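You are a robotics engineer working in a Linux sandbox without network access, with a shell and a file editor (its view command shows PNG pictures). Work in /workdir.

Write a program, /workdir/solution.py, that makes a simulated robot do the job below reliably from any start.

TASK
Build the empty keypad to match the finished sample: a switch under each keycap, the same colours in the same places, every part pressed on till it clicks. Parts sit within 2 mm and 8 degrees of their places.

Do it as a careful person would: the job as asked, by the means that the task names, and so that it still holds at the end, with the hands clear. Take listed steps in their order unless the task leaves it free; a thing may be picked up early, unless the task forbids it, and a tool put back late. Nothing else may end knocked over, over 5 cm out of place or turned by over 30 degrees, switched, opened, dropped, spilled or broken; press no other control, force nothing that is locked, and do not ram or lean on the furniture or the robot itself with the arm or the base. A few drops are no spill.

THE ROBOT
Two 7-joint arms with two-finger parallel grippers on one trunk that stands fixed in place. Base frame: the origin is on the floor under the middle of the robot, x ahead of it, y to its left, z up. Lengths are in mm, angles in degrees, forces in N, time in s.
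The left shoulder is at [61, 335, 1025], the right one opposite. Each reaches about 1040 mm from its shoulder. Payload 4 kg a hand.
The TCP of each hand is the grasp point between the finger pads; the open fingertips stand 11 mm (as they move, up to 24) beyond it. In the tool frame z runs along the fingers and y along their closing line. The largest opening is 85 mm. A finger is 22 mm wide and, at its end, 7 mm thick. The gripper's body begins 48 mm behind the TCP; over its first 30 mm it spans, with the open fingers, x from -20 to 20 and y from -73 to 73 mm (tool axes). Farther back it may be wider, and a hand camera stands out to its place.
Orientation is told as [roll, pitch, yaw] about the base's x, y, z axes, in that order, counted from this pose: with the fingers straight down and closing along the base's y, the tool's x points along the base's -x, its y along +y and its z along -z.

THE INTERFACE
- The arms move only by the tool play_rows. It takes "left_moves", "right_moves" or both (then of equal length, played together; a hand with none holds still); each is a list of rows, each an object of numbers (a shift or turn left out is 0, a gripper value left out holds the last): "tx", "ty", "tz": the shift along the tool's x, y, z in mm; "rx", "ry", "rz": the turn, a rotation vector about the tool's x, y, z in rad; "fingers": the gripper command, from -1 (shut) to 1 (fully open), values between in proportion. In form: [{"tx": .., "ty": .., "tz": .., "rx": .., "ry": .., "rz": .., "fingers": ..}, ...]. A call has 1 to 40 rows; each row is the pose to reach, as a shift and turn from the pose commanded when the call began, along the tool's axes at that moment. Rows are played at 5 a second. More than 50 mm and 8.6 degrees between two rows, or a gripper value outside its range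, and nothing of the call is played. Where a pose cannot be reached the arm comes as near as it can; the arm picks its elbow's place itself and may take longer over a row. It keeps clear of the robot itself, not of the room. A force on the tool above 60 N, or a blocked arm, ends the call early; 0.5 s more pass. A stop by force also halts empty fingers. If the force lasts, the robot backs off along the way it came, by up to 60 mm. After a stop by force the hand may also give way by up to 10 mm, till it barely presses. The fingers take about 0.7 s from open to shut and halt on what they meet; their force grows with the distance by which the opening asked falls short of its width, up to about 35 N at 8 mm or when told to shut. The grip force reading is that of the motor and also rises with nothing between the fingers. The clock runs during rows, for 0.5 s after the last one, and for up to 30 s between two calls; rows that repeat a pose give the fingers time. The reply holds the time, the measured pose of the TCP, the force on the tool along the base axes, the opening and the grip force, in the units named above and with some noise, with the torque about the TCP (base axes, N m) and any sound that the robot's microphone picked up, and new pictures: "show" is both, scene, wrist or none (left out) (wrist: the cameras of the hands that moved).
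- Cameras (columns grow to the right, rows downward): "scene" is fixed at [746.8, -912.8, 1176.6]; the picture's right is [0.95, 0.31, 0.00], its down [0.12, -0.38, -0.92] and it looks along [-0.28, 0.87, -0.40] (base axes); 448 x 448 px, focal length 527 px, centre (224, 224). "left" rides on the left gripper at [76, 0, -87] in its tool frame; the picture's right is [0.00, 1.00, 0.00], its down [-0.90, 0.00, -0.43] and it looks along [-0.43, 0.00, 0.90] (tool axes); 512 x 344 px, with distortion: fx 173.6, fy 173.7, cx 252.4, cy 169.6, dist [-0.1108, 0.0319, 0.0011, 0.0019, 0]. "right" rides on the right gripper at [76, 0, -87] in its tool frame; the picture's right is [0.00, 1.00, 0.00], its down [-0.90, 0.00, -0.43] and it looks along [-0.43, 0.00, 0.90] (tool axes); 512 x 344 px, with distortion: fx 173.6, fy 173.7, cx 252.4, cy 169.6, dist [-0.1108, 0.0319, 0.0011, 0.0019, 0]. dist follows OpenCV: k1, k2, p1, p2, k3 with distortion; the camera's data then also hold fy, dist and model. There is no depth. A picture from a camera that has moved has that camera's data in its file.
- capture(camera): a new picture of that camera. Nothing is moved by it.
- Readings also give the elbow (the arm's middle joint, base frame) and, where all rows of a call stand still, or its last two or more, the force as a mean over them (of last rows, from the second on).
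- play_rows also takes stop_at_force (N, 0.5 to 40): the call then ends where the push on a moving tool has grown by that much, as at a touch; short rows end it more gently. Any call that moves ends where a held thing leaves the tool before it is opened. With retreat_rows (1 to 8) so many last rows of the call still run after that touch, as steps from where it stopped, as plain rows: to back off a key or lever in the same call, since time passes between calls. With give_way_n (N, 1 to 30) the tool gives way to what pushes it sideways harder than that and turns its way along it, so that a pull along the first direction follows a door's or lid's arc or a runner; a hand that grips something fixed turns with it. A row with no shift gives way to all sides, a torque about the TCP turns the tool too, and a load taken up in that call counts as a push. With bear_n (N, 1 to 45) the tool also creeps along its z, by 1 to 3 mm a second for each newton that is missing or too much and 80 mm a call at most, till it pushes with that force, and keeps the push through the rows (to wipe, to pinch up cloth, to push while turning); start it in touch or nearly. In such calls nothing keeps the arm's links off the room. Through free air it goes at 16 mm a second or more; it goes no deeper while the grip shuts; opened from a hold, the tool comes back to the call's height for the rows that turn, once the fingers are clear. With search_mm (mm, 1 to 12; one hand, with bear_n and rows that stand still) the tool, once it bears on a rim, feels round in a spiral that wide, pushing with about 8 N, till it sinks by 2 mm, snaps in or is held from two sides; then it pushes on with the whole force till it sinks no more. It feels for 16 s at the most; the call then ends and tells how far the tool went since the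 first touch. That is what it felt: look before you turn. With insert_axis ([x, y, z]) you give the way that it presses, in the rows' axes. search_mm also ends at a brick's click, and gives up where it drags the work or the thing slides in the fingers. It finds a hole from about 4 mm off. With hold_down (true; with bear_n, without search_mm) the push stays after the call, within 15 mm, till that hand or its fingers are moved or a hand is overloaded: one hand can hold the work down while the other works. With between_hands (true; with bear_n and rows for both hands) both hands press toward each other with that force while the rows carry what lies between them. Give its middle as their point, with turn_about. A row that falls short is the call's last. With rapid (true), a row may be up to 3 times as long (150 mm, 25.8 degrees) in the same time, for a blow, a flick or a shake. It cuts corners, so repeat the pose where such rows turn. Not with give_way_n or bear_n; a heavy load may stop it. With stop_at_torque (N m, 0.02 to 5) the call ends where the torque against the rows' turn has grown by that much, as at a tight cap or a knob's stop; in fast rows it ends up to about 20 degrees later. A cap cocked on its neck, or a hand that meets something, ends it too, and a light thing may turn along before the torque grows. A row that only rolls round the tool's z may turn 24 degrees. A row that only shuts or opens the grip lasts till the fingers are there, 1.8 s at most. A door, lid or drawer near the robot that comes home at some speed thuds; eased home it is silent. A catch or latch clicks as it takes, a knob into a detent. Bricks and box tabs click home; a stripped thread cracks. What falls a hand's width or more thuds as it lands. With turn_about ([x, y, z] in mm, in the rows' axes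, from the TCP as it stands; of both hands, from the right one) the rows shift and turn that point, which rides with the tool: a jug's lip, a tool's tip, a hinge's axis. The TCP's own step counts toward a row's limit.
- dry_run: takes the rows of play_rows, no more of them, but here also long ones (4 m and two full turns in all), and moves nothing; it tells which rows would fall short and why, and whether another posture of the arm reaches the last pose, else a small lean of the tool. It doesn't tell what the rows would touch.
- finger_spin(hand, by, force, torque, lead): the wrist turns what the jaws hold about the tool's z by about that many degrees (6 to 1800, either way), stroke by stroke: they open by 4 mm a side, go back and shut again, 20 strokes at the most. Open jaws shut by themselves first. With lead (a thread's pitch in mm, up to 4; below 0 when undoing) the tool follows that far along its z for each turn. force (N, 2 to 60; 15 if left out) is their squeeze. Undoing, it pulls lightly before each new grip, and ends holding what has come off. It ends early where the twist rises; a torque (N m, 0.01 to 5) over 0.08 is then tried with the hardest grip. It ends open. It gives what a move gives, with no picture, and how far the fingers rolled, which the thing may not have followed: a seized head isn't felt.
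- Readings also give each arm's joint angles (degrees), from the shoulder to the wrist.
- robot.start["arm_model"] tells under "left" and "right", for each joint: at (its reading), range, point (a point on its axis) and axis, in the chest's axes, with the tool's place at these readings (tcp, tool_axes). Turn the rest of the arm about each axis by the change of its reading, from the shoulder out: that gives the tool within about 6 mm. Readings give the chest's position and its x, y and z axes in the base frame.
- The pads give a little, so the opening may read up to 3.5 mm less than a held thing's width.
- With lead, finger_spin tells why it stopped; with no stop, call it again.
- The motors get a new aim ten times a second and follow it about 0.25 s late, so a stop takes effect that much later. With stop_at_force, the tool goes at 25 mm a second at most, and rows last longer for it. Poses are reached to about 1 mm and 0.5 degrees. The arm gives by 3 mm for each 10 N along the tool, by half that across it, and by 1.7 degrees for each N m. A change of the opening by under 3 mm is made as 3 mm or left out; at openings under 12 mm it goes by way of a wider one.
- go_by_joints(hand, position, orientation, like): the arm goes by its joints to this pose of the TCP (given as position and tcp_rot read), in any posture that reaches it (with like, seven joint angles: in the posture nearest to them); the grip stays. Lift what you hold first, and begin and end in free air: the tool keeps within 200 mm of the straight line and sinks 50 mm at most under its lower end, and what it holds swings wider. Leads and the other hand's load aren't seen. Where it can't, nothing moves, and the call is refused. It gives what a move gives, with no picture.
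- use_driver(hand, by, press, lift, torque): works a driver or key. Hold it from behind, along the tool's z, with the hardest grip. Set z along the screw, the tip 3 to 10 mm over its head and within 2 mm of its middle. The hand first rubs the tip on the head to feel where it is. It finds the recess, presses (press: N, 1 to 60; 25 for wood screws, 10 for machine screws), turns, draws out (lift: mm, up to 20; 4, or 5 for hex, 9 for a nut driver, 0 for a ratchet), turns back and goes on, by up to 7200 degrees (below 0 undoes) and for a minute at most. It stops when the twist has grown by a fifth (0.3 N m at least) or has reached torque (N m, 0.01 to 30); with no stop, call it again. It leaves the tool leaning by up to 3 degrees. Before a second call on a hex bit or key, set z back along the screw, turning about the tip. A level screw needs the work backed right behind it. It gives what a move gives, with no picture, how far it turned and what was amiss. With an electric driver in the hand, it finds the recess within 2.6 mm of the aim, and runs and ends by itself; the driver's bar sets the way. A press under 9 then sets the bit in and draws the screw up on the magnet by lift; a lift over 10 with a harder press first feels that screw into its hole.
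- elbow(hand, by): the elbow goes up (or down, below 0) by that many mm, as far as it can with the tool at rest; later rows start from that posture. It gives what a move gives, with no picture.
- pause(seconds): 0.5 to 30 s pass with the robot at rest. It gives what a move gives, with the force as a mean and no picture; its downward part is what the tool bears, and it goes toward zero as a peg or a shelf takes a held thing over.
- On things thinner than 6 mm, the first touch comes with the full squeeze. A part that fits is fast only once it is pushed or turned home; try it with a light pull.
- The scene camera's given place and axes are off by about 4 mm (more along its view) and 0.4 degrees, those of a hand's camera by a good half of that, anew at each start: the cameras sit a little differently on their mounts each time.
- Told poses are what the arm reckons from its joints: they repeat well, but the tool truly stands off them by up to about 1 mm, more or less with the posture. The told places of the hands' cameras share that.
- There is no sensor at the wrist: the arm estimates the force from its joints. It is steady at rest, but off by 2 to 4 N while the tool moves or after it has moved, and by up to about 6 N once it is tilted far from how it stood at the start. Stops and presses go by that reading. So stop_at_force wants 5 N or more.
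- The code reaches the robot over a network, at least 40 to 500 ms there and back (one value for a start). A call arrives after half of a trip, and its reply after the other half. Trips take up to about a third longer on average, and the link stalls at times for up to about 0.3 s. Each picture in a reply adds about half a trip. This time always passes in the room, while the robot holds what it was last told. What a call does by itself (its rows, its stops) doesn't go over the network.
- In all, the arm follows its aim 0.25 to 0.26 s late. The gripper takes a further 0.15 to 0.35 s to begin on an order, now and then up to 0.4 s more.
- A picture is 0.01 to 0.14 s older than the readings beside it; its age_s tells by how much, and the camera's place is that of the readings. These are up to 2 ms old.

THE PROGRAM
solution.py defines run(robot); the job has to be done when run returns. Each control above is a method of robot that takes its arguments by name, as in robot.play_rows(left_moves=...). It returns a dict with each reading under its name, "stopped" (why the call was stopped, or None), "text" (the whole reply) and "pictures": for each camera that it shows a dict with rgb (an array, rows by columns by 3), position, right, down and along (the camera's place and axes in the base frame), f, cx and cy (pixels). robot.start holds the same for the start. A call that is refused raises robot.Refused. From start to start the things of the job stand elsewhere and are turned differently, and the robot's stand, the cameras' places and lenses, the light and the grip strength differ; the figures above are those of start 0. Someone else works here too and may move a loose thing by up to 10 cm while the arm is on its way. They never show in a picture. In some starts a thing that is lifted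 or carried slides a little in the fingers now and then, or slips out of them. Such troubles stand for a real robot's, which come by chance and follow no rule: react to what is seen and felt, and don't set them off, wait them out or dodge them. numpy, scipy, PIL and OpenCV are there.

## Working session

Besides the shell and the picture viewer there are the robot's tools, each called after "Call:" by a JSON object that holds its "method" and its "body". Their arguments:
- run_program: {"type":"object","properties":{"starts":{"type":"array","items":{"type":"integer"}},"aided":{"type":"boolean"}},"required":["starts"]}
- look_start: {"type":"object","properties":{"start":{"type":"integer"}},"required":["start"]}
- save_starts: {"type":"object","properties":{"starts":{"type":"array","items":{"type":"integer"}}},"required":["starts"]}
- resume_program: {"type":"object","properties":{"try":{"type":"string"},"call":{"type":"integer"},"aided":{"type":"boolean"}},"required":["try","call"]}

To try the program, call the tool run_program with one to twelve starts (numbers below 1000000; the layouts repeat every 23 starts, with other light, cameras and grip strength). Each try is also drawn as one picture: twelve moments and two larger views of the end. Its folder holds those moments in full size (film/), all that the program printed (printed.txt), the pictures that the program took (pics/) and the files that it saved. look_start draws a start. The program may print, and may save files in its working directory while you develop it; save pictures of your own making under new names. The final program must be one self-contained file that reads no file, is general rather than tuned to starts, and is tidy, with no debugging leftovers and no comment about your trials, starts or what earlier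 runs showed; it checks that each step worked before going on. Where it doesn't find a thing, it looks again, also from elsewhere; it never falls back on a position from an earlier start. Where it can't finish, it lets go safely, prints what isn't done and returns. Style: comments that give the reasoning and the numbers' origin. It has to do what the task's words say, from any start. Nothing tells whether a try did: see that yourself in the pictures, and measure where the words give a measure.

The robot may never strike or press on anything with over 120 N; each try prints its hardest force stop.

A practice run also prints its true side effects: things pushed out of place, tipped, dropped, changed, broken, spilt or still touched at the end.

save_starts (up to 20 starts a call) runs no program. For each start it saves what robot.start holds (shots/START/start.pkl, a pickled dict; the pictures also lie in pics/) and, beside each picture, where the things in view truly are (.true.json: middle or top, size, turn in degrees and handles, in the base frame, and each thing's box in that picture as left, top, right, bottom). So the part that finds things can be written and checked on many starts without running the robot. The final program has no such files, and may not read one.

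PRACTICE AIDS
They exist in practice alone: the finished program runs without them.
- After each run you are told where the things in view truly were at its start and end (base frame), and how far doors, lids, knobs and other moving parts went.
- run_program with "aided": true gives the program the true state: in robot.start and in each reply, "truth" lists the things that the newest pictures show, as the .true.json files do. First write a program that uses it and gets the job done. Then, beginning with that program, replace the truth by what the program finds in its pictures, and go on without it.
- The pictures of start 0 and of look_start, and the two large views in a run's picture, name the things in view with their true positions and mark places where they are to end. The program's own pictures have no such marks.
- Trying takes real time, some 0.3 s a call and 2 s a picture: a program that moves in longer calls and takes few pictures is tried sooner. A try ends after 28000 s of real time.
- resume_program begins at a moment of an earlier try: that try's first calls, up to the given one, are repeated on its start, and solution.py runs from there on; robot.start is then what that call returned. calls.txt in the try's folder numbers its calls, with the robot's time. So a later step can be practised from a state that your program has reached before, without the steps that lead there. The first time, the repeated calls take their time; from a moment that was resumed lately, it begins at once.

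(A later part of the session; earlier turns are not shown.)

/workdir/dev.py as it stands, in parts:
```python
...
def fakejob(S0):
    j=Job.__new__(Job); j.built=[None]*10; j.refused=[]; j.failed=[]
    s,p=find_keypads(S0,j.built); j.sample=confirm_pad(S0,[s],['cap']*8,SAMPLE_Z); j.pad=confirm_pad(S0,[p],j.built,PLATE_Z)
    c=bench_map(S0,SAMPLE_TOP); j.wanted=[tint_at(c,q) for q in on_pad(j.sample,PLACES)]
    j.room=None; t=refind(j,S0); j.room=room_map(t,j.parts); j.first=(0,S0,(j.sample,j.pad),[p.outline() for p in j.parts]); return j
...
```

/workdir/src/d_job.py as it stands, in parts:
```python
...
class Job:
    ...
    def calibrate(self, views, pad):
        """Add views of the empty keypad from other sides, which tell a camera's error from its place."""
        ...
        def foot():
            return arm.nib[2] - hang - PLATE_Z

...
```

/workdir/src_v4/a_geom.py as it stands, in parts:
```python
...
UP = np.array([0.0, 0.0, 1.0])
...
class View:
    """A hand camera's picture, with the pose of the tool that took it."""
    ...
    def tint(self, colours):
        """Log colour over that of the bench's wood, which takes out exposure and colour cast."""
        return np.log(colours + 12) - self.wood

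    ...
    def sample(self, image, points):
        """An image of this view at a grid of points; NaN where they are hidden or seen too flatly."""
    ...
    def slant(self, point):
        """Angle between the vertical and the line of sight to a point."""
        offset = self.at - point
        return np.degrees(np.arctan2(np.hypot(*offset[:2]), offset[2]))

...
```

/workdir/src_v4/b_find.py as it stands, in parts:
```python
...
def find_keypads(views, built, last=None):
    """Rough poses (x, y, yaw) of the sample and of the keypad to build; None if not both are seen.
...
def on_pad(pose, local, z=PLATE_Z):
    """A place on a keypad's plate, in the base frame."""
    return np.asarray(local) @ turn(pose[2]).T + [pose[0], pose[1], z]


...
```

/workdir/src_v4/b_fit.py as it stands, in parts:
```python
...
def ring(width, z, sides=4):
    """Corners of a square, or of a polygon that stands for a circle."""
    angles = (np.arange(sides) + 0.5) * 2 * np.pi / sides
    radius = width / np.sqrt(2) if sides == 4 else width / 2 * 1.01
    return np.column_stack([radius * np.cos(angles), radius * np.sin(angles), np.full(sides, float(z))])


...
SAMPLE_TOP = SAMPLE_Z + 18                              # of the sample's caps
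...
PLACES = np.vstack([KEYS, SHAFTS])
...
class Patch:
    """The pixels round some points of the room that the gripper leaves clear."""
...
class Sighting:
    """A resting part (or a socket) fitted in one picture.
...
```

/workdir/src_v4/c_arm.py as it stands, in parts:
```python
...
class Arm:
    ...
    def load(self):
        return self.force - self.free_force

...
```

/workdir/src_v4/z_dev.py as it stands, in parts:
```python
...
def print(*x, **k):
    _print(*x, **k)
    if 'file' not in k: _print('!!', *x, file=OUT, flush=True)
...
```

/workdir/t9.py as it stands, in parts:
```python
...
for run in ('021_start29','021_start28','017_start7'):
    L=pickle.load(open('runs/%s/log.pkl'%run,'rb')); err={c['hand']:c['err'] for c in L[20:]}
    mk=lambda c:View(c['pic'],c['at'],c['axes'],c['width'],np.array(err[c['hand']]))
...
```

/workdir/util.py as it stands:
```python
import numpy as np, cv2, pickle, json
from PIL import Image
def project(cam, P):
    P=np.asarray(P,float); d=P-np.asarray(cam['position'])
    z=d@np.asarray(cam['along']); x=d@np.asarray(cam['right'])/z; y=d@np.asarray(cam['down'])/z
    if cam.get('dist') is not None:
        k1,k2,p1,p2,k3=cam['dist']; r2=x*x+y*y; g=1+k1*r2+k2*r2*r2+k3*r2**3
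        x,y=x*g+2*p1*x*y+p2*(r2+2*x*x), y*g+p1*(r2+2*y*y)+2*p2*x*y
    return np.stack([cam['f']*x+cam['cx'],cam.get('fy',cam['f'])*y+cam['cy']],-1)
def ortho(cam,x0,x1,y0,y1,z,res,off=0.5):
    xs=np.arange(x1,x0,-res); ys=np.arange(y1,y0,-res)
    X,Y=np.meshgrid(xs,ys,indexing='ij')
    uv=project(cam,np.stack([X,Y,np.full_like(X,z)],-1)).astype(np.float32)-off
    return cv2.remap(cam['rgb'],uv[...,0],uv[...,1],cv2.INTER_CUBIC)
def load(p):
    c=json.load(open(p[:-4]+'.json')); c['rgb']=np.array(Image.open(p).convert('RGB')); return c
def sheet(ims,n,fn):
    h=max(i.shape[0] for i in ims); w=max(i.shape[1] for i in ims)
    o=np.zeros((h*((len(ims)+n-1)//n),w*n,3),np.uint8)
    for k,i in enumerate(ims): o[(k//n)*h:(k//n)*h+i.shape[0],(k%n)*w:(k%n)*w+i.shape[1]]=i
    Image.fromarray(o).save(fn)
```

View /workdir/v/a2.png

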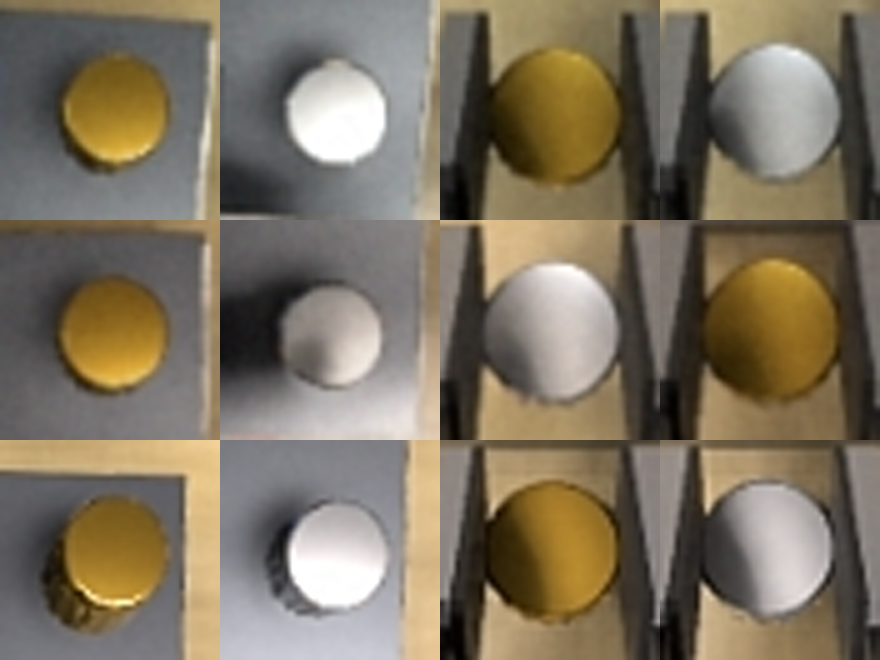

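Call:
{"method": "run_program", "body": {"starts": [12,13,14,15,16]}}

```text
start 12: the program ran to its end; ended at 785 s after 549 calls; force stops 0; side effects: none; picture: runs/025_start12/film.png
truly, at the start (base frame, mm): key switch middle [679.0, 210.0, 758.0], turned -138.0 degrees; key switch middle [560.0, 92.0, 758.0], turned 94.0 degrees; key switch middle [546.0, -26.0, 758.0], turned 121.0 degrees; key switch middle [688.0, 76.0, 758.0], turned -21.0 degrees; key switch middle [578.0, 195.0, 758.0], turned -42.0 degrees; key switch middle [621.0, 244.0, 758.0], turned 115.0 degrees; key switch middle [618.0, -19.0, 758.0], turned 81.0 degrees; key switch middle [564.0, 134.0, 758.0], turned 24.0 degrees; green keycap middle [588.0, -100.0, 756.0], turned 27.0 degrees; white keycap middle [539.0, -72.0, 756.0], turned -130.0 degrees; red keycap middle [532.0, -397.0, 756.0], turned 26.0 degrees; blue keycap middle [704.0, -207.0, 756.0], turned -107.0 degrees; orange keycap middle [566.0, -177.0, 756.0], turned -101.0 degrees; purple keycap middle [535.0, -285.0, 756.0], turned 174.0 degrees; yellow keycap middle [536.0, -335.0, 756.0], turned 40.0 degrees; black keycap middle [642.0, -179.0, 756.0], turned -72.0 degrees
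truly, at the end (base frame, mm): key switch middle [677.0, -54.0, 771.0], turned 90.0 degrees; key switch middle [677.0, -79.0, 771.0], turned 90.0 degrees; key switch middle [719.0, -79.0, 771.0], turned 0.0 degrees; key switch middle [719.0, -54.0, 771.0], turned -1.0 degrees; green keycap middle [719.0, -4.0, 780.0], turned 0.0 degrees; white keycap middle [719.0, -29.0, 780.0], turned -180.0 degrees; red keycap middle [719.0, -54.0, 780.0], turned 0.0 degrees; blue keycap middle [719.0, -79.0, 780.0], turned 180.0 degrees; orange keycap middle [677.0, -4.0, 780.0], turned -180.0 degrees; purple keycap middle [677.0, -29.0, 780.0], turned 90.0 degrees; yellow keycap middle [677.0, -54.0, 780.0], turned 0.0 degrees; black keycap middle [677.0, -79.0, 780.0], turned 180.0 degrees; gold knob middle [720.0, -112.0, 779.0], turned 44.0 degrees; silver knob middle [678.0, -112.0, 779.0], turned -56.0 degrees; sample keypad middle [650.0, -337.0, 771.0], turned -108.0 degrees
Done: every part clicked into its place.

start 13: the program ran to its end; ended at 784 s after 561 calls; force stops 0; side effects: none; picture: runs/025_start13/film.png
truly, at the start (base frame, mm): key switch middle [727.0, 267.0, 758.0], turned -150.0 degrees; key switch middle [586.0, 51.0, 758.0], turned -78.0 degrees; key switch middle [529.0, 124.0, 758.0], turned 123.0 degrees; key switch middle [553.0, 219.0, 758.0], turned -158.0 degrees; key switch middle [624.0, 412.0, 758.0], turned -67.0 degrees; key switch middle [709.0, 430.0, 758.0], turned 47.0 degrees; key switch middle [721.0, 207.0, 758.0], turned -71.0 degrees; key switch middle [644.0, 277.0, 758.0], turned 36.0 degrees; green keycap middle [598.0, 122.0, 756.0], turned -154.0 degrees; white keycap middle [621.0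, 18.0, 756.0], turned -77.0 degrees; red keycap middle [557.0, -39.0, 756.0], turned 117.0 degrees; blue keycap middle [516.0, 25.0, 756.0], turned 150.0 degrees; orange keycap middle [736.0, -20.0, 756.0], turned 134.0 degrees; purple keycap middle [533.0, -97.0, 756.0], turned -31.0 degrees; yellow keycap middle [592.0, -171.0, 756.0], turned 163.0 degrees; black keycap middle [559.0, -246.0, 756.0], turned 176.0 degrees
truly, at the end (base frame, mm): key switch middle [678.0, 146.0, 771.0], turned 179.0 degrees; key switch middle [719.0, 70.0, 771.0], turned -91.0 degrees; green keycap middle [720.0, 145.0, 780.0], turned 179.0 degrees; white keycap middle [720.0, 120.0, 780.0], turned 178.0 degrees; red keycap middle [719.0, 95.0, 780.0], turned 89.0 degrees; blue keycap middle [719.0, 70.0, 780.0], turned 179.0 degrees; orange keycap middle [678.0, 146.0, 780.0], turned 179.0 degrees; purple keycap middle [678.0, 121.0, 780.0], turned -92.0 degrees; yellow keycap middle [677.0, 96.0, 780.0], turned 88.0 degrees; black keycap middle [677.0, 71.0, 780.0], turned 179.0 degrees; gold knob middle [718.0, 37.0, 779.0], turned -166.0 degrees; silver knob middle [676.0, 38.0, 779.0], turned 24.0 degrees
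Done: every part clicked into its place.

start 14: the program ran to its end; ended at 1039 s after 724 calls; force stops 0; side effects: none; picture: runs/025_start14/film.png
truly, at the start (base frame, mm): key switch middle [725.0, 140.0, 758.0], turned 78.0 degrees; key switch middle [612.0, 117.0, 758.0], turned 29.0 degrees; key switch middle [760.0, 172.0, 758.0], turned -53.0 degrees; key switch middle [791.0, 261.0, 758.0], turned 96.0 degrees; key switch middle [578.0, 116.0, 758.0], turned -172.0 degrees; key switch middle [621.0, 274.0, 758.0], turned 70.0 degrees; key switch middle [742.0, 102.0, 758.0], turned 85.0 degrees; key switch middle [609.0, 219.0, 758.0], turned 20.0 degrees; green keycap middle [725.0, -343.0, 756.0], turned -11.0 degrees; white keycap middle [663.0, 78.0, 756.0], turned 117.0 degrees; red keycap middle [665.0, -351.0, 756.0], turned -138.0 degrees; blue keycap middle [654.0, -90.0, 756.0], turned -6.0 degrees; orange keycap middle [604.0, -38.0, 756.0], turned 17.0 degrees; purple keycap middle [572.0, -307.0, 756.0], turned 73.0 degrees; yellow keycap middle [590.0, 3.0, 756.0], turned -39.0 degrees; black keycap middle [586.0, -180.0, 756.0], turned -40.0 degrees
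truly, at the end (base frame, mm): green keycap middle [770.0, 39.0, 780.0], turned -1.0 degrees; white keycap middle [770.0, 14.0, 780.0], turned 178.0 degrees; red keycap middle [769.0, -11.0, 780.0], turned -91.0 degrees; blue keycap middle [768.0, -36.0, 780.0], turned 88.0 degrees; orange keycap middle [728.0, 40.0, 780.0], turned -2.0 degrees; purple keycap middle [728.0, 15.0, 780.0], turned 88.0 degrees; yellow keycap middle [727.0, -10.0, 780.0], turned -2.0 degrees; black keycap middle [726.0, -35.0, 780.0], turned -1.0 degrees; gold knob middle [767.0, -69.0, 779.0], turned 29.0 degrees; silver knob middle [725.0, -68.0, 779.0], turned -158.0 degrees
Setback: the fingers shut to 0.0 mm on a switch
Setback: the right hand didn't get to [672. -32. 812.]: stopped in row 2 (right hand): the held thing left the tool; the commanded pose is now the measured one
Setback: a tipped cap has been turned, and may have fallen either way
Done: every part clicked into its place.

start 15: the program ran to its end; ended at 846 s after 554 calls; force stops 0; side effects: none; picture: runs/025_start15/film.png
truly, at the start (base frame, mm): key switch middle [781.0, 122.0, 758.0], turned -62.0 degrees; key switch middle [608.0, 220.0, 758.0], turned -14.0 degrees; key switch middle [618.0, 32.0, 758.0], turned -155.0 degrees; key switch middle [658.0, 244.0, 758.0], turned -108.0 degrees; key switch middle [743.0, 371.0, 758.0], turned 170.0 degrees; key switch middle [740.0, 104.0, 758.0], turned -142.0 degrees; key switch middle [657.0, 72.0, 758.0], turned 90.0 degrees; key switch middle [798.0, 327.0, 758.0], turned -103.0 degrees; green keycap middle [671.0, 30.0, 756.0], turned -23.0 degrees; white keycap middle [632.0, -94.0, 756.0], turned -96.0 degrees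; red keycap middle [622.0, -265.0, 756.0], turned 7.0 degrees; blue keycap middle [679.0, 205.0, 756.0], turned -72.0 degrees; orange keycap middle [594.0, -178.0, 756.0], turned 42.0 degrees; purple keycap middle [637.0, -209.0, 756.0], turned -66.0 degrees; yellow keycap middle [663.0, -40.0, 756.0], turned 170.0 degrees; black keycap middle [585.0, 128.0, 756.0], turned -145.0 degrees
truly, at the end (base frame, mm): key switch middle [727.0, 22.0, 771.0], turned 178.0 degrees; key switch middle [767.0, -29.0, 771.0], turned 88.0 degrees; key switch middle [727.0, 47.0, 771.0], turned 178.0 degrees; key switch middle [768.0, -4.0, 771.0], turned 88.0 degrees; key switch middle [725.0, -28.0, 771.0], turned 179.0 degrees; green keycap middle [769.0, 46.0, 780.0], turned -1.0 degrees; white keycap middle [769.0, 21.0, 780.0], turned -91.0 degrees; red keycap middle [768.0, -4.0, 780.0], turned 88.0 degrees; blue keycap middle [767.0, -29.0, 780.0], turned -2.0 degrees; orange keycap middle [727.0, 47.0, 780.0], turned 89.0 degrees; purple keycap middle [727.0, 22.0, 780.0], turned -2.0 degrees; yellow keycap middle [726.0, -3.0, 780.0], turned 179.0 degrees; black keycap middle [725.0, -28.0, 780.0], turned -92.0 degrees; gold knob middle [767.0, -62.0, 779.0], turned 30.0 degrees; silver knob middle [725.0, -61.0, 779.0], turned -105.0 degrees
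Done: every part clicked into its place.

start 16: the program ran to its end; ended at 787 s after 541 calls; force stops 0; side effects: none; picture: runs/025_start16/film.png
truly, at the start (base frame, mm): key switch middle [556.0, 114.0, 758.0], turned 87.0 degrees; key switch middle [610.0, 329.0, 758.0], turned -179.0 degrees; key switch middle [646.0, 315.0, 758.0], turned 167.0 degrees; key switch middle [685.0, 321.0, 758.0], turned 125.0 degrees; key switch middle [606.0, 224.0, 758.0], turned 48.0 degrees; key switch middle [552.0, 343.0, 758.0], turned -105.0 degrees; key switch middle [626.0, 461.0, 758.0], turned -2.0 degrees; key switch middle [627.0, 264.0, 758.0], turned -72.0 degrees; green keycap middle [606.0, -262.0, 756.0], turned 73.0 degrees; white keycap middle [718.0, -66.0, 756.0], turned -109.0 degrees; red keycap middle [601.0, -306.0, 756.0], turned -149.0 degrees; blue keycap middle [629.0, -64.0, 756.0], turned -89.0 degrees; orange keycap middle [609.0, 121.0, 756.0], turned 24.0 degrees; purple keycap middle [598.0, 65.0, 756.0], turned 15.0 degrees; yellow keycap middle [537.0, -213.0, 756.0], turned 130.0 degrees; black keycap middle [709.0, 166.0, 756.0], turned 143.0 degrees
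truly, at the end (base frame, mm): key switch middle [719.0, 72.0, 771.0], turned 0.0 degrees; green keycap middle [719.0, 97.0, 780.0], turned 0.0 degrees; white keycap middle [719.0, 72.0, 780.0], turned 180.0 degrees; red keycap middle [719.0, 47.0, 780.0], turned 179.0 degrees; blue keycap middle [719.0, 22.0, 780.0], turned 179.0 degrees; orange keycap middle [677.0, 97.0, 780.0], turned 0.0 degrees; purple keycap middle [677.0, 72.0, 780.0], turned 1.0 degrees; yellow keycap middle [677.0, 47.0, 780.0], turned 89.0 degrees; black keycap middle [677.0, 22.0, 780.0], turned 91.0 degrees; gold knob middle [719.0, -11.0, 779.0], turned -47.0 degrees; silver knob middle [677.0, -11.0, 779.0], turned -96.0 degrees
Done: every part clicked into its place.
```

```bash
cd /workdir && cmp solution.py runs/025_start12/solution.py && echo same; ls runs | tail -4; ls runs/025_start14 runs/025_start14/film | head -30; ls runs/025_start14/pics | tail -3
```

```text
same
025_start13
025_start14
025_start15
025_start16
runs/025_start14:
calls.txt
film
film.png
pics
printed.txt
solution.py

runs/025_start14/film:
00_0s.png
01_38s.png
02_81s.png
03_129s.png
04_182s.png
05_274s.png
06_341s.png
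07_467s.png
08_638s.png
09_785s.png
10_922s.png
11_1039s.png
758_right.png
761_right.json
761_right.png
```

Call:
{"method": "run_program", "body": {"starts": [17,18,19,20,21,22]}}

```text
start 17: the program ran to its end; ended at 839 s after 614 calls; force stops 0; side effects: none; picture: runs/026_start17/film.png
truly, at the start (base frame, mm): key switch middle [569.0, 154.0, 758.0], turned 122.0 degrees; key switch middle [721.0, 277.0, 758.0], turned 131.0 degrees; key switch middle [747.0, 219.0, 758.0], turned -130.0 degrees; key switch middle [638.0, 154.0, 758.0], turned 133.0 degrees; key switch middle [663.0, 259.0, 758.0], turned 100.0 degrees; key switch middle [601.0, 289.0, 758.0], turned 9.0 degrees; key switch middle [740.0, 173.0, 758.0], turned 7.0 degrees; key switch middle [614.0, 225.0, 758.0], turned 112.0 degrees; green keycap middle [683.0, 179.0, 756.0], turned 4.0 degrees; white keycap middle [599.0, 110.0, 756.0], turned -173.0 degrees; red keycap middle [549.0, -302.0, 756.0], turned -20.0 degrees; blue keycap middle [547.0, -218.0, 756.0], turned 172.0 degrees; orange keycap middle [536.0, -66.0, 756.0], turned -127.0 degrees; purple keycap middle [582.0, 41.0, 756.0], turned -128.0 degrees; yellow keycap middle [603.0, -61.0, 756.0], turned -83.0 degrees; black keycap middle [615.0, -244.0, 756.0], turned -54.0 degrees
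truly, at the end (base frame, mm): key switch middle [718.0, 22.0, 771.0], turned 88.0 degrees; key switch middle [676.0, 24.0, 771.0], turned -92.0 degrees; green keycap middle [721.0, 97.0, 780.0], turned -2.0 degrees; white keycap middle [720.0, 72.0, 780.0], turned 178.0 degrees; red keycap middle [719.0, 47.0, 780.0], turned -92.0 degrees; blue keycap middle [718.0, 22.0, 780.0], turned 88.0 degrees; orange keycap middle [679.0, 99.0, 780.0], turned 177.0 degrees; purple keycap middle [678.0, 74.0, 780.0], turned 177.0 degrees; yellow keycap middle [677.0, 49.0, 780.0], turned -2.0 degrees; black keycap middle [676.0, 24.0, 780.0], turned -93.0 degrees; gold knob middle [716.0, -11.0, 779.0], turned 15.0 degrees; silver knob middle [674.0, -9.0, 779.0], turned -37.0 degrees
Setback: the left hand didn't get to [624.  52. 812.]: stopped in row 5 (left hand): the held thing left the tool; the commanded pose is now the measured one
Done: every part clicked into its place.

start 18: the program ran to its end; ended at 8132 s after 5116 calls; force stops 0; side effects: none; picture: runs/026_start18/film.png
truly, at the start (base frame, mm): key switch middle [645.0, 191.0, 758.0], turned 93.0 degrees; key switch middle [643.0, 118.0, 758.0], turned 116.0 degrees; key switch middle [677.0, 314.0, 758.0], turned 112.0 degrees; key switch middle [668.0, 68.0, 758.0], turned -98.0 degrees; key switch middle [709.0, 121.0, 758.0], turned -149.0 degrees; key switch middle [666.0, 18.0, 758.0], turned -123.0 degrees; key switch middle [627.0, 9.0, 758.0], turned 93.0 degrees; key switch middle [701.0, 408.0, 758.0], turned 110.0 degrees; green keycap middle [653.0, -344.0, 756.0], turned 70.0 degrees; white keycap middle [634.0, -102.0, 756.0], turned -107.0 degrees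; red keycap middle [732.0, -123.0, 756.0], turned 77.0 degrees; blue keycap middle [596.0, 85.0, 756.0], turned -33.0 degrees; orange keycap middle [580.0, 12.0, 756.0], turned 168.0 degrees; purple keycap middle [688.0, -145.0, 756.0], turned 87.0 degrees; yellow keycap middle [635.0, -182.0, 756.0], turned -134.0 degrees; black keycap middle [631.0, -231.0, 756.0], turned -115.0 degrees
truly, at the end (base frame, mm): key switch middle [720.0, 46.0, 771.0], turned 88.0 degrees; green keycap middle [762.0, 44.0, 780.0], turned 87.0 degrees; white keycap middle [761.0, 19.0, 780.0], turned -91.0 degrees; red keycap middle [760.0, -6.0, 780.0], turned 87.0 degrees; blue keycap middle [759.0, -31.0, 780.0], turned -2.0 degrees; orange keycap middle [718.0, -4.0, 780.0], turned 178.0 degrees; purple keycap middle [719.0, 21.0, 780.0], turned 177.0 degrees; yellow keycap middle [718.0, -2.0, 792.0], turned -92.0 degrees; black keycap middle [718.0, -29.0, 780.0], turned -91.0 degrees; gold knob middle [758.0, -63.0, 779.0], turned -165.0 degrees; silver knob middle [716.0, -62.0, 779.0], turned 166.0 degrees
 812.]: out of reach
Setback: the right hand didn't get to [725.  -5. 812.]: out of reach
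Setback: the right hand didn't get to [724.  -2. 812.]: out of reach
Setback: the right hand didn't get to [723.  -4. 812.]: out of reach
Setback: the right hand didn't get to [726.  -3. 812.]: out of reach
Setback: the right hand didn't get to [723.  -2. 812.]: out of reach
Setback: a cap went on but would not click
Setback: the right hand didn't get to [726.  -2. 812.]: out of reach
Setback: the right hand didn't get to [724.  -5. 812.]: out of reach
Setback: the right hand didn't get to [725.  -4. 812.]: out of reach
Setback: the right hand didn't get to [722.  -8. 812.]: out of reach
Setback: the right hand didn't get to [724.  -7. 812.]: out of reach
Setback: the right hand didn't get to [722.  -6. 812.]: out of reach
Setback: the right hand didn't get to [726.  -4. 812.]: out of reach
Setback: the right hand didn't get to [727.  -3. 812.]: out of reach
Setback: the right hand didn't get to [724.  -7. 798.]: out of reach
Setback: a stray part has been put in the open
Setback: the left hand didn't get to [664.  -5. 812.]: stopped in row 5 (left hand): the held thing left the tool; the commanded pose is now the measured one
Setback: a tipped cap has been turned, and may have fallen either way
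Setback: the right hand didn't get to [719.  -4. 812.]: out of reach
Setback: the right hand didn't get to [649.  18. 812.]: stopped in row 5 (right hand): the held thing left the tool; the commanded pose is now the measured one
Setback: the right hand didn't get to [720.  -1. 812.]: out of reach
Setback: the right hand didn't get to [719.  -4. 812.]: out of reach
Setback: the right hand didn't get to [720.  -3. 812.]: out of reach
Setback: the right hand didn't get to [719.  -2. 812.]: out of reach
Setback: the right hand didn't get to [647.  14. 812.]: stopped in row 25 (right hand): the held thing left the tool; the commanded pose is now the measured one
Setback: the right hand didn't get to [720.  -5. 812.]: out of reach
Setback: the right hand didn't get to [716.  -0. 812.]: out of reach
Setback: the right hand didn't get to [718.  -3. 812.]: out of reach
Setback: the right hand didn't get to [718.  -1. 798.]: out of reach
Setback: the parts still needed are not to be seen
Setback: the parts still needed are not to be seen
Setback: the parts still needed are not to be seen
Setback: the parts still needed are not to be seen
Not done: the cap at place 2, the cap at place 6

start 19: the program ran to its end; ended at 804 s after 562 calls; force stops 0; side effects: none; picture: runs/026_start19/film.png
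truly, at the start (base frame, mm): key switch middle [688.0, 52.0, 758.0], turned -23.0 degrees; key switch middle [606.0, -45.0, 758.0], turned -40.0 degrees; key switch middle [736.0, 63.0, 758.0], turned 148.0 degrees; key switch middle [641.0, 213.0, 758.0], turned 173.0 degrees; key switch middle [720.0, 206.0, 758.0], turned 87.0 degrees; key switch middle [586.0, 117.0, 758.0], turned 8.0 degrees; key switch middle [761.0, 304.0, 758.0], turned 141.0 degrees; key switch middle [684.0, 238.0, 758.0], turned -131.0 degrees; green keycap middle [624.0, -184.0, 756.0], turned -61.0 degrees; white keycap middle [649.0, -126.0, 756.0], turned -6.0 degrees; red keycap middle [585.0, -295.0, 756.0], turned -177.0 degrees; blue keycap middle [583.0, -347.0, 756.0], turned -24.0 degrees; orange keycap middle [654.0, -390.0, 756.0], turned -21.0 degrees; purple keycap middle [666.0, -294.0, 756.0], turned 168.0 degrees; yellow keycap middle [609.0, -387.0, 756.0], turned -92.0 degrees; black keycap middle [782.0, -165.0, 756.0], turned -9.0 degrees
truly, at the end (base frame, mm): key switch middle [767.0, -32.0, 771.0], turned 0.0 degrees; key switch middle [767.0, -82.0, 771.0], turned -1.0 degrees; key switch middle [725.0, -6.0, 771.0], turned 180.0 degrees; key switch middle [725.0, -81.0, 771.0], turned 179.0 degrees; green keycap middle [767.0, -7.0, 780.0], turned -1.0 degrees; white keycap middle [767.0, -32.0, 780.0], turned -2.0 degrees; red keycap middle [767.0, -57.0, 780.0], turned -180.0 degrees; blue keycap middle [767.0, -82.0, 780.0], turned 0.0 degrees; orange keycap middle [725.0, -6.0, 780.0], turned 90.0 degrees; purple keycap middle [725.0, -31.0, 780.0], turned -180.0 degrees; yellow keycap middle [725.0, -56.0, 780.0], turned -90.0 degrees; black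 keycap middle [725.0, -81.0, 780.0], turned 91.0 degrees; gold knob middle [767.0, -115.0, 779.0], turned -118.0 degrees; silver knob middle [725.0, -114.0, 779.0], turned -168.0 degrees; sample keypad middle [765.0, -295.0, 771.0], turned -90.0 degrees
Done: every part clicked into its place.

start 20: the program ran to its end; ended at 799 s after 553 calls; force stops 0; side effects: none; picture: runs/026_start20/film.png
truly, at the start (base frame, mm): key switch middle [674.0, 236.0, 758.0], turned 88.0 degrees; key switch middle [589.0, 98.0, 758.0], turned 30.0 degrees; key switch middle [628.0, 356.0, 758.0], turned -155.0 degrees; key switch middle [584.0, 21.0, 758.0], turned 71.0 degrees; key switch middle [636.0, 239.0, 758.0], turned -34.0 degrees; key switch middle [737.0, 171.0, 758.0], turned 156.0 degrees; key switch middle [648.0, 188.0, 758.0], turned -68.0 degrees; key switch middle [587.0, 131.0, 758.0], turned -179.0 degrees; green keycap middle [555.0, -417.0, 756.0], turned 80.0 degrees; white keycap middle [622.0, 51.0, 756.0], turned -166.0 degrees; red keycap middle [625.0, -405.0, 756.0], turned 130.0 degrees; blue keycap middle [542.0, 28.0, 756.0], turned -166.0 degrees; orange keycap middle [564.0, -132.0, 756.0], turned 98.0 degrees; purple keycap middle [614.0, -157.0, 756.0], turned -149.0 degrees; yellow keycap middle [592.0, -29.0, 756.0], turned -139.0 degrees; black keycap middle [594.0, -302.0, 756.0], turned -31.0 degrees
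truly, at the end (base frame, mm): key switch middle [720.0, -80.0, 771.0], turned 0.0 degrees; key switch middle [720.0, -55.0, 771.0], turned 0.0 degrees; key switch middle [678.0, -80.0, 771.0], turned -90.0 degrees; green keycap middle [720.0, -5.0, 780.0], turned 89.0 degrees; white keycap middle [720.0, -30.0, 780.0], turned 179.0 degrees; red keycap middle [720.0, -55.0, 780.0], turned 89.0 degrees; blue keycap middle [720.0, -80.0, 780.0], turned 180.0 degrees; orange keycap middle [678.0, -5.0, 780.0], turned 90.0 degrees; purple keycap middle [678.0, -30.0, 780.0], turned 179.0 degrees; yellow keycap middle [678.0, -55.0, 780.0], turned 179.0 degrees; black keycap middle [678.0, -80.0, 780.0], turned -91.0 degrees; gold knob middle [720.0, -113.0, 779.0], turned 69.0 degrees; silver knob middle [678.0, -113.0, 779.0], turned 56.0 degrees; sample keypad middle [716.0, -283.0, 771.0], turned -77.0 degrees
Done: every part clicked into its place.

start 21: the program ran to its end; ended at 905 s after 552 calls; force stops 0; side effects: none; picture: runs/026_start21/film.png
truly, at the start (base frame, mm): key switch middle [667.0, 310.0, 758.0], turned 148.0 degrees; key switch middle [618.0, 357.0, 758.0], turned 131.0 degrees; key switch middle [660.0, 373.0, 758.0], turned -150.0 degrees; key switch middle [708.0, 400.0, 758.0], turned -137.0 degrees; key switch middle [774.0, 361.0, 758.0], turned 55.0 degrees; key switch middle [672.0, 480.0, 758.0], turned 151.0 degrees; key switch middle [743.0, 238.0, 758.0], turned 140.0 degrees; key switch middle [637.0, 241.0, 758.0], turned -83.0 degrees; green keycap middle [770.0, -21.0, 756.0], turned -109.0 degrees; white keycap middle [658.0, -232.0, 756.0], turned -165.0 degrees; red keycap middle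 [587.0, -49.0, 756.0], turned -168.0 degrees; blue keycap middle [634.0, 69.0, 756.0], turned 19.0 degrees; orange keycap middle [609.0, -188.0, 756.0], turned -96.0 degrees; purple keycap middle [624.0, 3.0, 756.0], turned -60.0 degrees; yellow keycap middle [677.0, 4.0, 756.0], turned 42.0 degrees; black keycap middle [692.0, 242.0, 756.0], turned 96.0 degrees
truly, at the end (base frame, mm): key switch middle [726.0, 97.0, 771.0], turned -92.0 degrees; green keycap middle [770.0, 146.0, 780.0], turned 179.0 degrees; white keycap middle [769.0, 121.0, 780.0], turned 177.0 degrees; red keycap middle [768.0, 96.0, 780.0], turned 178.0 degrees; blue keycap middle [768.0, 71.0, 780.0], turned -1.0 degrees; orange keycap middle [728.0, 147.0, 780.0], turned -92.0 degrees; purple keycap middle [727.0, 122.0, 780.0], turned -93.0 degrees; yellow keycap middle [726.0, 97.0, 780.0], turned -2.0 degrees; black keycap middle [726.0, 72.0, 780.0], turned 88.0 degrees; gold knob middle [767.0, 38.0, 779.0], turned -101.0 degrees; silver knob middle [725.0, 39.0, 779.0], turned -5.0 degrees
Done: every part clicked into its place.

start 22: the program ran to its end; ended at 1112 s after 779 calls; force stops 0; side effects: none; picture: runs/026_start22/film.png
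truly, at the start (base frame, mm): key switch middle [642.0, 91.0, 758.0], turned 108.0 degrees; key switch middle [755.0, 370.0, 758.0], turned 79.0 degrees; key switch middle [691.0, 260.0, 758.0], turned 148.0 degrees; key switch middle [725.0, 158.0, 758.0], turned -179.0 degrees; key switch middle [766.0, 110.0, 758.0], turned -31.0 degrees; key switch middle [758.0, 194.0, 758.0], turned 20.0 degrees; key switch middle [603.0, 244.0, 758.0], turned 25.0 degrees; key switch middle [623.0, -10.0, 758.0], turned -28.0 degrees; green keycap middle [631.0, -394.0, 756.0], turned -50.0 degrees; white keycap middle [646.0, -84.0, 756.0], turned 141.0 degrees; red keycap middle [590.0, -298.0, 756.0], turned 124.0 degrees; blue keycap middle [681.0, 165.0, 756.0], turned -110.0 degrees; orange keycap middle [638.0, -281.0, 756.0], turned 13.0 degrees; purple keycap middle [672.0, -176.0, 756.0], turned 141.0 degrees; yellow keycap middle [676.0, -297.0, 756.0], turned 3.0 degrees; black keycap middle [608.0, -122.0, 756.0], turned -11.0 degrees
truly, at the end (base frame, mm): key switch middle [724.0, -82.0, 771.0], turned -2.0 degrees; key switch middle [725.0, -57.0, 771.0], turned -1.0 degrees; green keycap middle [770.0, -9.0, 780.0], turned -2.0 degrees; white keycap middle [768.0, -33.0, 780.0], turned 178.0 degrees; red keycap middle [767.0, -58.0, 780.0], turned 178.0 degrees; blue keycap middle [766.0, -83.0, 780.0], turned -92.0 degrees; orange keycap middle [728.0, -7.0, 780.0], turned 88.0 degrees; purple keycap middle [727.0, -32.0, 780.0], turned 177.0 degrees; yellow keycap middle [725.0, -57.0, 780.0], turned -3.0 degrees; black keycap middle [724.0, -82.0, 780.0], turned -2.0 degrees; gold knob middle [765.0, -116.0, 779.0], turned -59.0 degrees; silver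 knob middle [723.0, -115.0, 779.0], turned -94.0 degrees
Setback: the right hand didn't get to [672. -56. 812.]: stopped in row 7 (right hand): the held thing left the tool; the commanded pose is now the measured one
Setback: a tipped cap has been turned, and may have fallen either way
Setback: a tipped cap has been turned, and may have fallen either way
Done: every part clicked into its place.
```

```bash
cd /workdir; cut -c1-150 runs/026_start18/printed.txt | head -24; ls runs/026_start18/pics/*.png | wc -l; ls runs/026_start18/pics | grep png | sort -n | head -120 | tr '\n' ' ' | sed 's/.png//g'
```

```text
Setback: the right hand didn't get to [726.  -5. 796.]: stopped in row 2 (right hand): the held thing left the tool; the commanded pose is now the mea
Setback: the right hand didn't get to [727.  -3. 812.]: out of reach
Setback: the right hand didn't get to [726.  -5. 812.]: out of reach
Setback: the right hand didn't get to [728.  -3. 812.]: out of reach
Setback: the right hand didn't get to [726.  -3. 812.]: out of reach
Setback: the right hand didn't get to [727.  -2. 812.]: out of reach
Setback: the right hand didn't get to [726.  -3. 812.]: out of reach
Setback: the right hand didn't get to [725.  -5. 812.]: out of reach
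Setback: the right hand didn't get to [724.  -2. 812.]: out of reach
Setback: the right hand didn't get to [723.  -4. 812.]: out of reach
Setback: the right hand didn't get to [726.  -3. 812.]: out of reach
Setback: the right hand didn't get to [723.  -2. 812.]: out of reach
Setback: a cap went on but would not click
Setback: the right hand didn't get to [726.  -2. 812.]: out of reach
Setback: the right hand didn't get to [724.  -5. 812.]: out of reach
Setback: the right hand didn't get to [725.  -4. 812.]: out of reach
Setback: the right hand didn't get to [722.  -8. 812.]: out of reach
Setback: the right hand didn't get to [724.  -7. 812.]: out of reach
Setback: the right hand didn't get to [722.  -6. 812.]: out of reach
Setback: the right hand didn't get to [726.  -4. 812.]: out of reach
Setback: the right hand didn't get to [727.  -3. 812.]: out of reach
Setback: the right hand didn't get to [724.  -7. 798.]: out of reach
Setback: a stray part has been put in the open
Setback: the left hand didn't get to [664.  -5. 812.]: stopped in row 5 (left hand): the held thing left the tool; the commanded pose is now the measu
1102
000_left 000_right 000_scene 007_left 011_left 014_left 018_left 022_left 025_left 033_right 036_right 040_right 044_right 047_right 051_right 055_right 059_right 063_right 072_left 075_left 079_left 083_left 092_left 095_left 116_left 124_left 127_left 145_left 153_left 156_left 171_left 179_left 182_left 208_left 216_left 219_left 245_left 253_left 256_left 274_left 282_left 285_left 314_left 321_left 324_left 341_left 349_left 352_left 376_right 383_right 386_right 415_right 422_right 425_right 448_right 456_right 459_right 481_right 488_right 491_right 508_right 515_right 518_right 544_right 551_right 554_right 568_right 575_right 578_right 594_right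 601_right 604_right 638_left 641_left 644_left 647_left 650_left 653_left 660_right 663_right 666_right 669_right 672_right 675_right 681_left 684_left 687_left 690_left 693_left 697_left 703_right 706_right 709_right 712_right 715_right 718_right 721_right 728_right 731_right 743_right 750_right 753_right 783_left 786_left 789_left 792_left 795_left 798_left 804_right 807_right 810_right 814_right 817_right 820_right 826_left 829_left 832_left 835_left 838_left 841_left 
```

```bash
cd /workdir && sed -n 595,636p runs/026_start18/calls.txt | awk '{printf "%s:%s ", $1,$2}'; python3 - <<'E'
import cv2,numpy as np
d='runs/026_start18/pics/'
ims=[]
for n in ('578_right','594_right','601_right','604_right','669_right','743_right','750_right','753_right'):
    im=cv2.imread(d+n+'.png')[60:280,146:366]; im=cv2.resize(im,None,fx=1.5,fy=1.5,interpolation=cv2.INTER_CUBIC); cv2.putText(im,n,(4,16),0,0.6,(255,255,255),2); ims.append(im)
cv2.imwrite('v/a3.png',np.vstack([np.hstack(ims[:4]),np.hstack(ims[4:])]))
E
```

```text
595:979.1 596:980.4 597:980.8 598:983.0 599:984.1 600:984.6 601:987.2 602:988.2 603:988.5 604:990.5 605:991.7 606:992.1 607:994.4 608:995.5 609:995.9 610:998.1 611:999.3 612:999.7 613:1001.9 614:1003.0 615:1003.4 616:1005.6 617:1006.8 618:1007.2 619:1009.4 620:1010.6 621:1018.4 622:1021.2 623:1022.3 624:1022.6 625:1024.8 626:1026.0 627:1026.4 628:1028.6 629:1029.8 630:1030.2 631:1032.4 632:1033.6 633:1034.1 634:1036.3 635:1037.4 636:1037.8 
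```

View /workdir/v/a3.png

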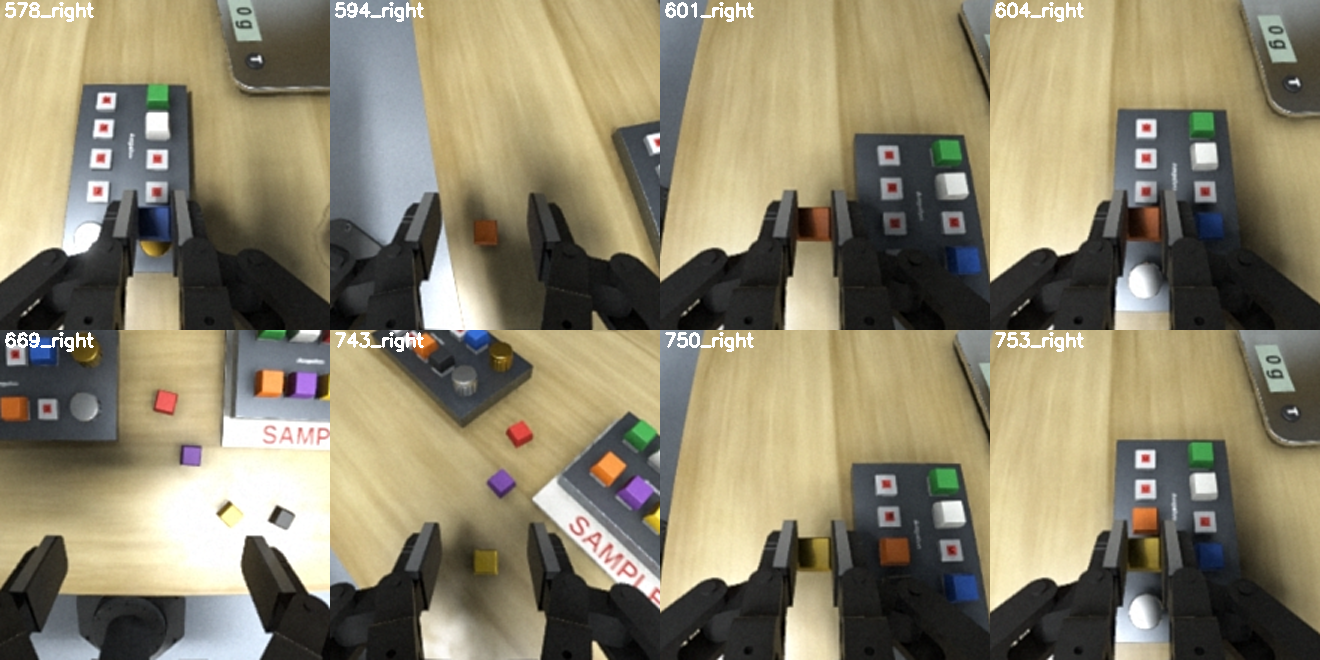

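```bash
cd /workdir && cat runs/026_start18/pics/594_right.json; echo; cat >> dev.py <<'E'
def loadclean(run, first=0, last=10**9, width=85):
    """views of a run of the clean program, from its pictures"""
    c=pickle.load(open('/workdir/mount.pkl','rb')); out=[]
    for f in sorted(glob.glob('/workdir/runs/%s/pics/*t.json'%run),key=lambda f:int(os.path.basename(f).split('_')[0])):
        n=int(os.path.basename(f).split('_')[0])
        if n==0 or not first<=n<=last: continue
        p=json.load(open(f)); p['rgb']=cv2.imread(f[:-4]+'png')[...,::-1]
        A=Rotation.from_matrix(np.column_stack([p['right'],p['down'],p['along']])).as_matrix()@c[0].T
        v=View(p,np.array(p['position'])-A@c[1],A,width,np.zeros(6)); v.hand='left' if 'left' in os.path.basename(f) else 'right'; v.n=n; out.append(v)
    return out
def firstlook(run):
    V=loadclean(run,last=110)[:18]; S=V[:12]; s,p=find_keypads(S,[None]*10)
    pose,err=calibrate({h:[v for v in V if v.hand==h] for h in('left','right')},p)
    return S,err
E
python3 - <<'E'
import pickle,numpy as np
from scipy.spatial.transform import Rotation
c=pickle.load(open('runs/018_start26/log.pkl','rb'))[0]; p=c['pic']; print({k:v for k,v in p.items() if k!='rgb'})
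R=Rotation.from_matrix(np.column_stack([p['right'],p['down'],p['along']])).as_matrix()
m=(c['axes'].T@R,c['axes'].T@(np.array(p['position'])-c['at'])); print(m); pickle.dump(m,open('mount.pkl','wb'))
E
cat > t10.py <<'E'
from dev import *
S,err=firstlook('026_start18'); print(err); j=fakejob(S)
names='green orange white purple red yellow blue black gold silver'.split()
for n,w in zip(names,j.wanted): print(n,w)
for p in j.parts:
    if p.kind=='cap':
        vs=[v for v in sorted(S,key=lambda v:v.slant(p.foot)) if v.slant(p.foot)<55 and Patch(v,ring(22,5)+p.foot,4).seen>0.9][:5]
        print(p.foot[:2].round(),names[p.places[0]],p.tint,'|',*['%s%d %s'%(v.hand[0],v.slant(p.foot),Sighting(v,'cap',p.foot,p.yaw).tint()) for v in vs[:4]])
E
OMP_NUM_THREADS=1 timeout 300 python3 t10.py | tr -s ' '
```

```text
{"position": [576.6, -4.3, 951.5], "right": [0.9752, -0.2212, 0.0027], "down": [-0.2077, -0.92, -0.3324], "along": [0.076, 0.3235, -0.9432], "f": 173.6, "cx": 252.4, "cy": 169.6, "fy": 173.7, "dist": [-0.1108, 0.0319, 0.0011, 0.0019, 0], "model": "radial", "age_s": 0.031}
{'position': array([565. , 398.5, 964.6]), 'right': array([-0.0046, -1.    ,  0.0056]), 'down': array([-0.9838,  0.0056,  0.1792]), 'along': array([-0.1793, -0.0046, -0.9838]), 'f': 173.6, 'cx': 252.4, 'cy': 169.6, 'fy': 173.7, 'dist': array([-0.1108,  0.0319,  0.0011,  0.0019,  0.    ]), 'model': 'radial', 'age_s': 0.028}
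(array([[ 3.47498426e-04, -9.02393443e-01, -4.30912929e-01],
       [ 9.99999845e-01,  1.25697567e-04,  5.43194914e-04],
       [-4.36010822e-04, -4.30913051e-01,  9.02393347e-01]]), array([ 76.47618876,   0.6749392 , -86.57521013]))
{'left': array([ 2.62, 0.55, -0.03, 0.08, -0.26, 0.01]), 'right': array([ 2.7 , 1.21, -1.53, 0.47, -0.09, -0.02])}
green [-0.84 -0.04 -0.35]
orange [ 0.21 -0.2 -0.74]
white [0.23 0.32 0.62]
purple [-0.26 -0.51 0.37]
red [ 0.14 -0.69 -0.46]
yellow [ 0.19 0.28 -0.16]
blue [-0.94 -0.34 0.51]
black [-0.9 -0.79 -0.46]
gold [-0.51 -0.62 -1.23]
silver [-0.17 -0.07 0.24]
[ 653. -343.] green [-0.75 0.01 -0.26] | r22 [-0.82 -0.17 -0.35] r26 [-0.75 0.01 -0.26] r30 [-0.26 0.22 0.15] r33 [-0.66 0.02 -0.22]
[ 732. -123.] red [ 0.14 -0.5 -0.29] | r15 [ 0.26 -0.34 -0.09] r26 [-0.4 -1.23 -1.03] l40 [ 0.14 -0.5 -0.29] r52 [-0.23 -1.09 -0.97]
[ 688. -145.] purple [-0.26 -0.56 0.29] | r22 [ 0.05 -0.07 0.6 ] r23 [-0.81 -1.07 -0.21] r34 [-0.25 -0.56 0.29] r34 [-0.3 -0.62 0.28]
[596. 86.] blue [-0.73 -0.33 0.49] | l10 [-0.81 -0.34 0.5 ] l30 [-0.57 -0.09 0.63] l34 [-0.73 -0.33 0.43] r35 [-1.34 -0.77 0.01]
[ 632. -231.] black [-0.88 -0.77 -0.48] | r17 [-0.88 -0.77 -0.48] r22 [-0.52 -0.43 -0.16] r39 [-0.99 -0.97 -0.75] r40 [-1.05 -0.94 -0.68]
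[ 635. -102.] white [0.23 0.3 0.58] | r20 [0.23 0.3 0.58] r23 [0.32 0.41 0.7 ] r34 [0.18 0.27 0.54] l39 [0.12 0.19 0.46]
[580. 12.] yellow [ 0.26 0.03 -0.04] | l13 [ 0.26 0.03 -0.04] r19 [-0.06 -0.54 -0.99] l34 [0.35 0.1 0.01] r36 [ 0.22 -0.16 -0.62]
[ 635. -182.] orange [ 0.19 0.22 -0.37] | r21 [ 0.15 0.12 -0.67] r24 [ 0.19 0.22 -0.37] r32 [ 0.23 0.27 -0.1 ] r46 [ 0.08 0.04 -0.72]
```

```bash
cd /workdir && cat > t11.py <<'E'
from dev import *
out=[]
def collect(run,k,S,j):
    rec=dict(run=run,k=k,wood=[v.wood for v in S],parts=[],places=[],wanted=j.wanted)
    def tops(p):
        g=p+np.array([[[x,y,0] for x in (-3,-1,1,3)] for y in (-3,-1,1,3)],float); o=[]
        for v in sorted(S,key=lambda v:v.slant(p)):
            c=v.sample(v.rgb,g)
            if np.isfinite(c).all(): o.append((v.slant(p),np.median(c.reshape(-1,3),0),v.wood))
        return o
    rec['places']=[tops(p) for p in on_pad(j.sample,PLACES,SAMPLE_TOP)]
    for p in j.parts:
        if p.kind!='switch' and not p.tilt:
            vs=[v for v in sorted(S,key=lambda v:v.slant(p.foot)) if v.slant(p.foot)<55 and Patch(v,ring(22,5)+p.foot,4).seen>0.9][:5]
            ss=[Sighting(v,p.kind,p.foot,p.yaw) for v in vs]
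            rec['parts'].append(dict(kind=p.kind,foot=p.foot,place=p.places[0],tint=p.tint,tops=tops(p.foot+(11 if p.kind=='cap' else 17)*UP),fits=[(s.view.slant(p.foot),s.tint(),s.misfit) for s in ss if s.in_view]))
    out.append(rec)
for run in sys.argv[2:]:
    try:
        if os.path.exists('runs/%s/log.pkl'%run):
            L=pickle.load(open('runs/%s/log.pkl'%run,'rb')); err={c['hand']:c['err'] for c in L[20:]}
            S=[View(c['pic'],c['at'],c['axes'],c['width'],np.array(err.get(c['hand'],np.zeros(6)))) for c in L[:12]]; del L
        else: S,err=firstlook(run)
        collect(run,0,S,fakejob(S)); print(run,len(out[-1]['parts']),flush=True)
    except Exception as e: print(run,'ERR',repr(e),flush=True)
    pickle.dump(out,open(sys.argv[1],'wb'))
E
export OMP_NUM_THREADS=1; (timeout 560 python3 t11.py c1.pkl $(ls runs | grep "^02[456]") > o1.txt 2>&1 &  timeout 560 python3 t11.py c2.pkl 021_start25 021_start27 021_start28 021_start29 020_start24 020_start33 018_start23 018_start26 $(ls runs | grep 017) > o2.txt 2>&1; wait); cat o1.txt o2.txt | tr '\n' ';'
```

```text
024_start48 10;024_start49 10;025_start12 10;025_start13 10;025_start14 10;025_start15 10;025_start16 10;026_start17 10;026_start18 10;026_start19 10;026_start20 10;026_start21 10;026_start22 10;021_start25 10;021_start27 10;021_start28 10;021_start29 10;020_start24 10;020_start33 10;018_start23 10;018_start26 10;017_start1 10;017_start10 10;017_start11 10;017_start5 10;017_start6 10;017_start7 10;017_start8 10;017_start9 10;
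```

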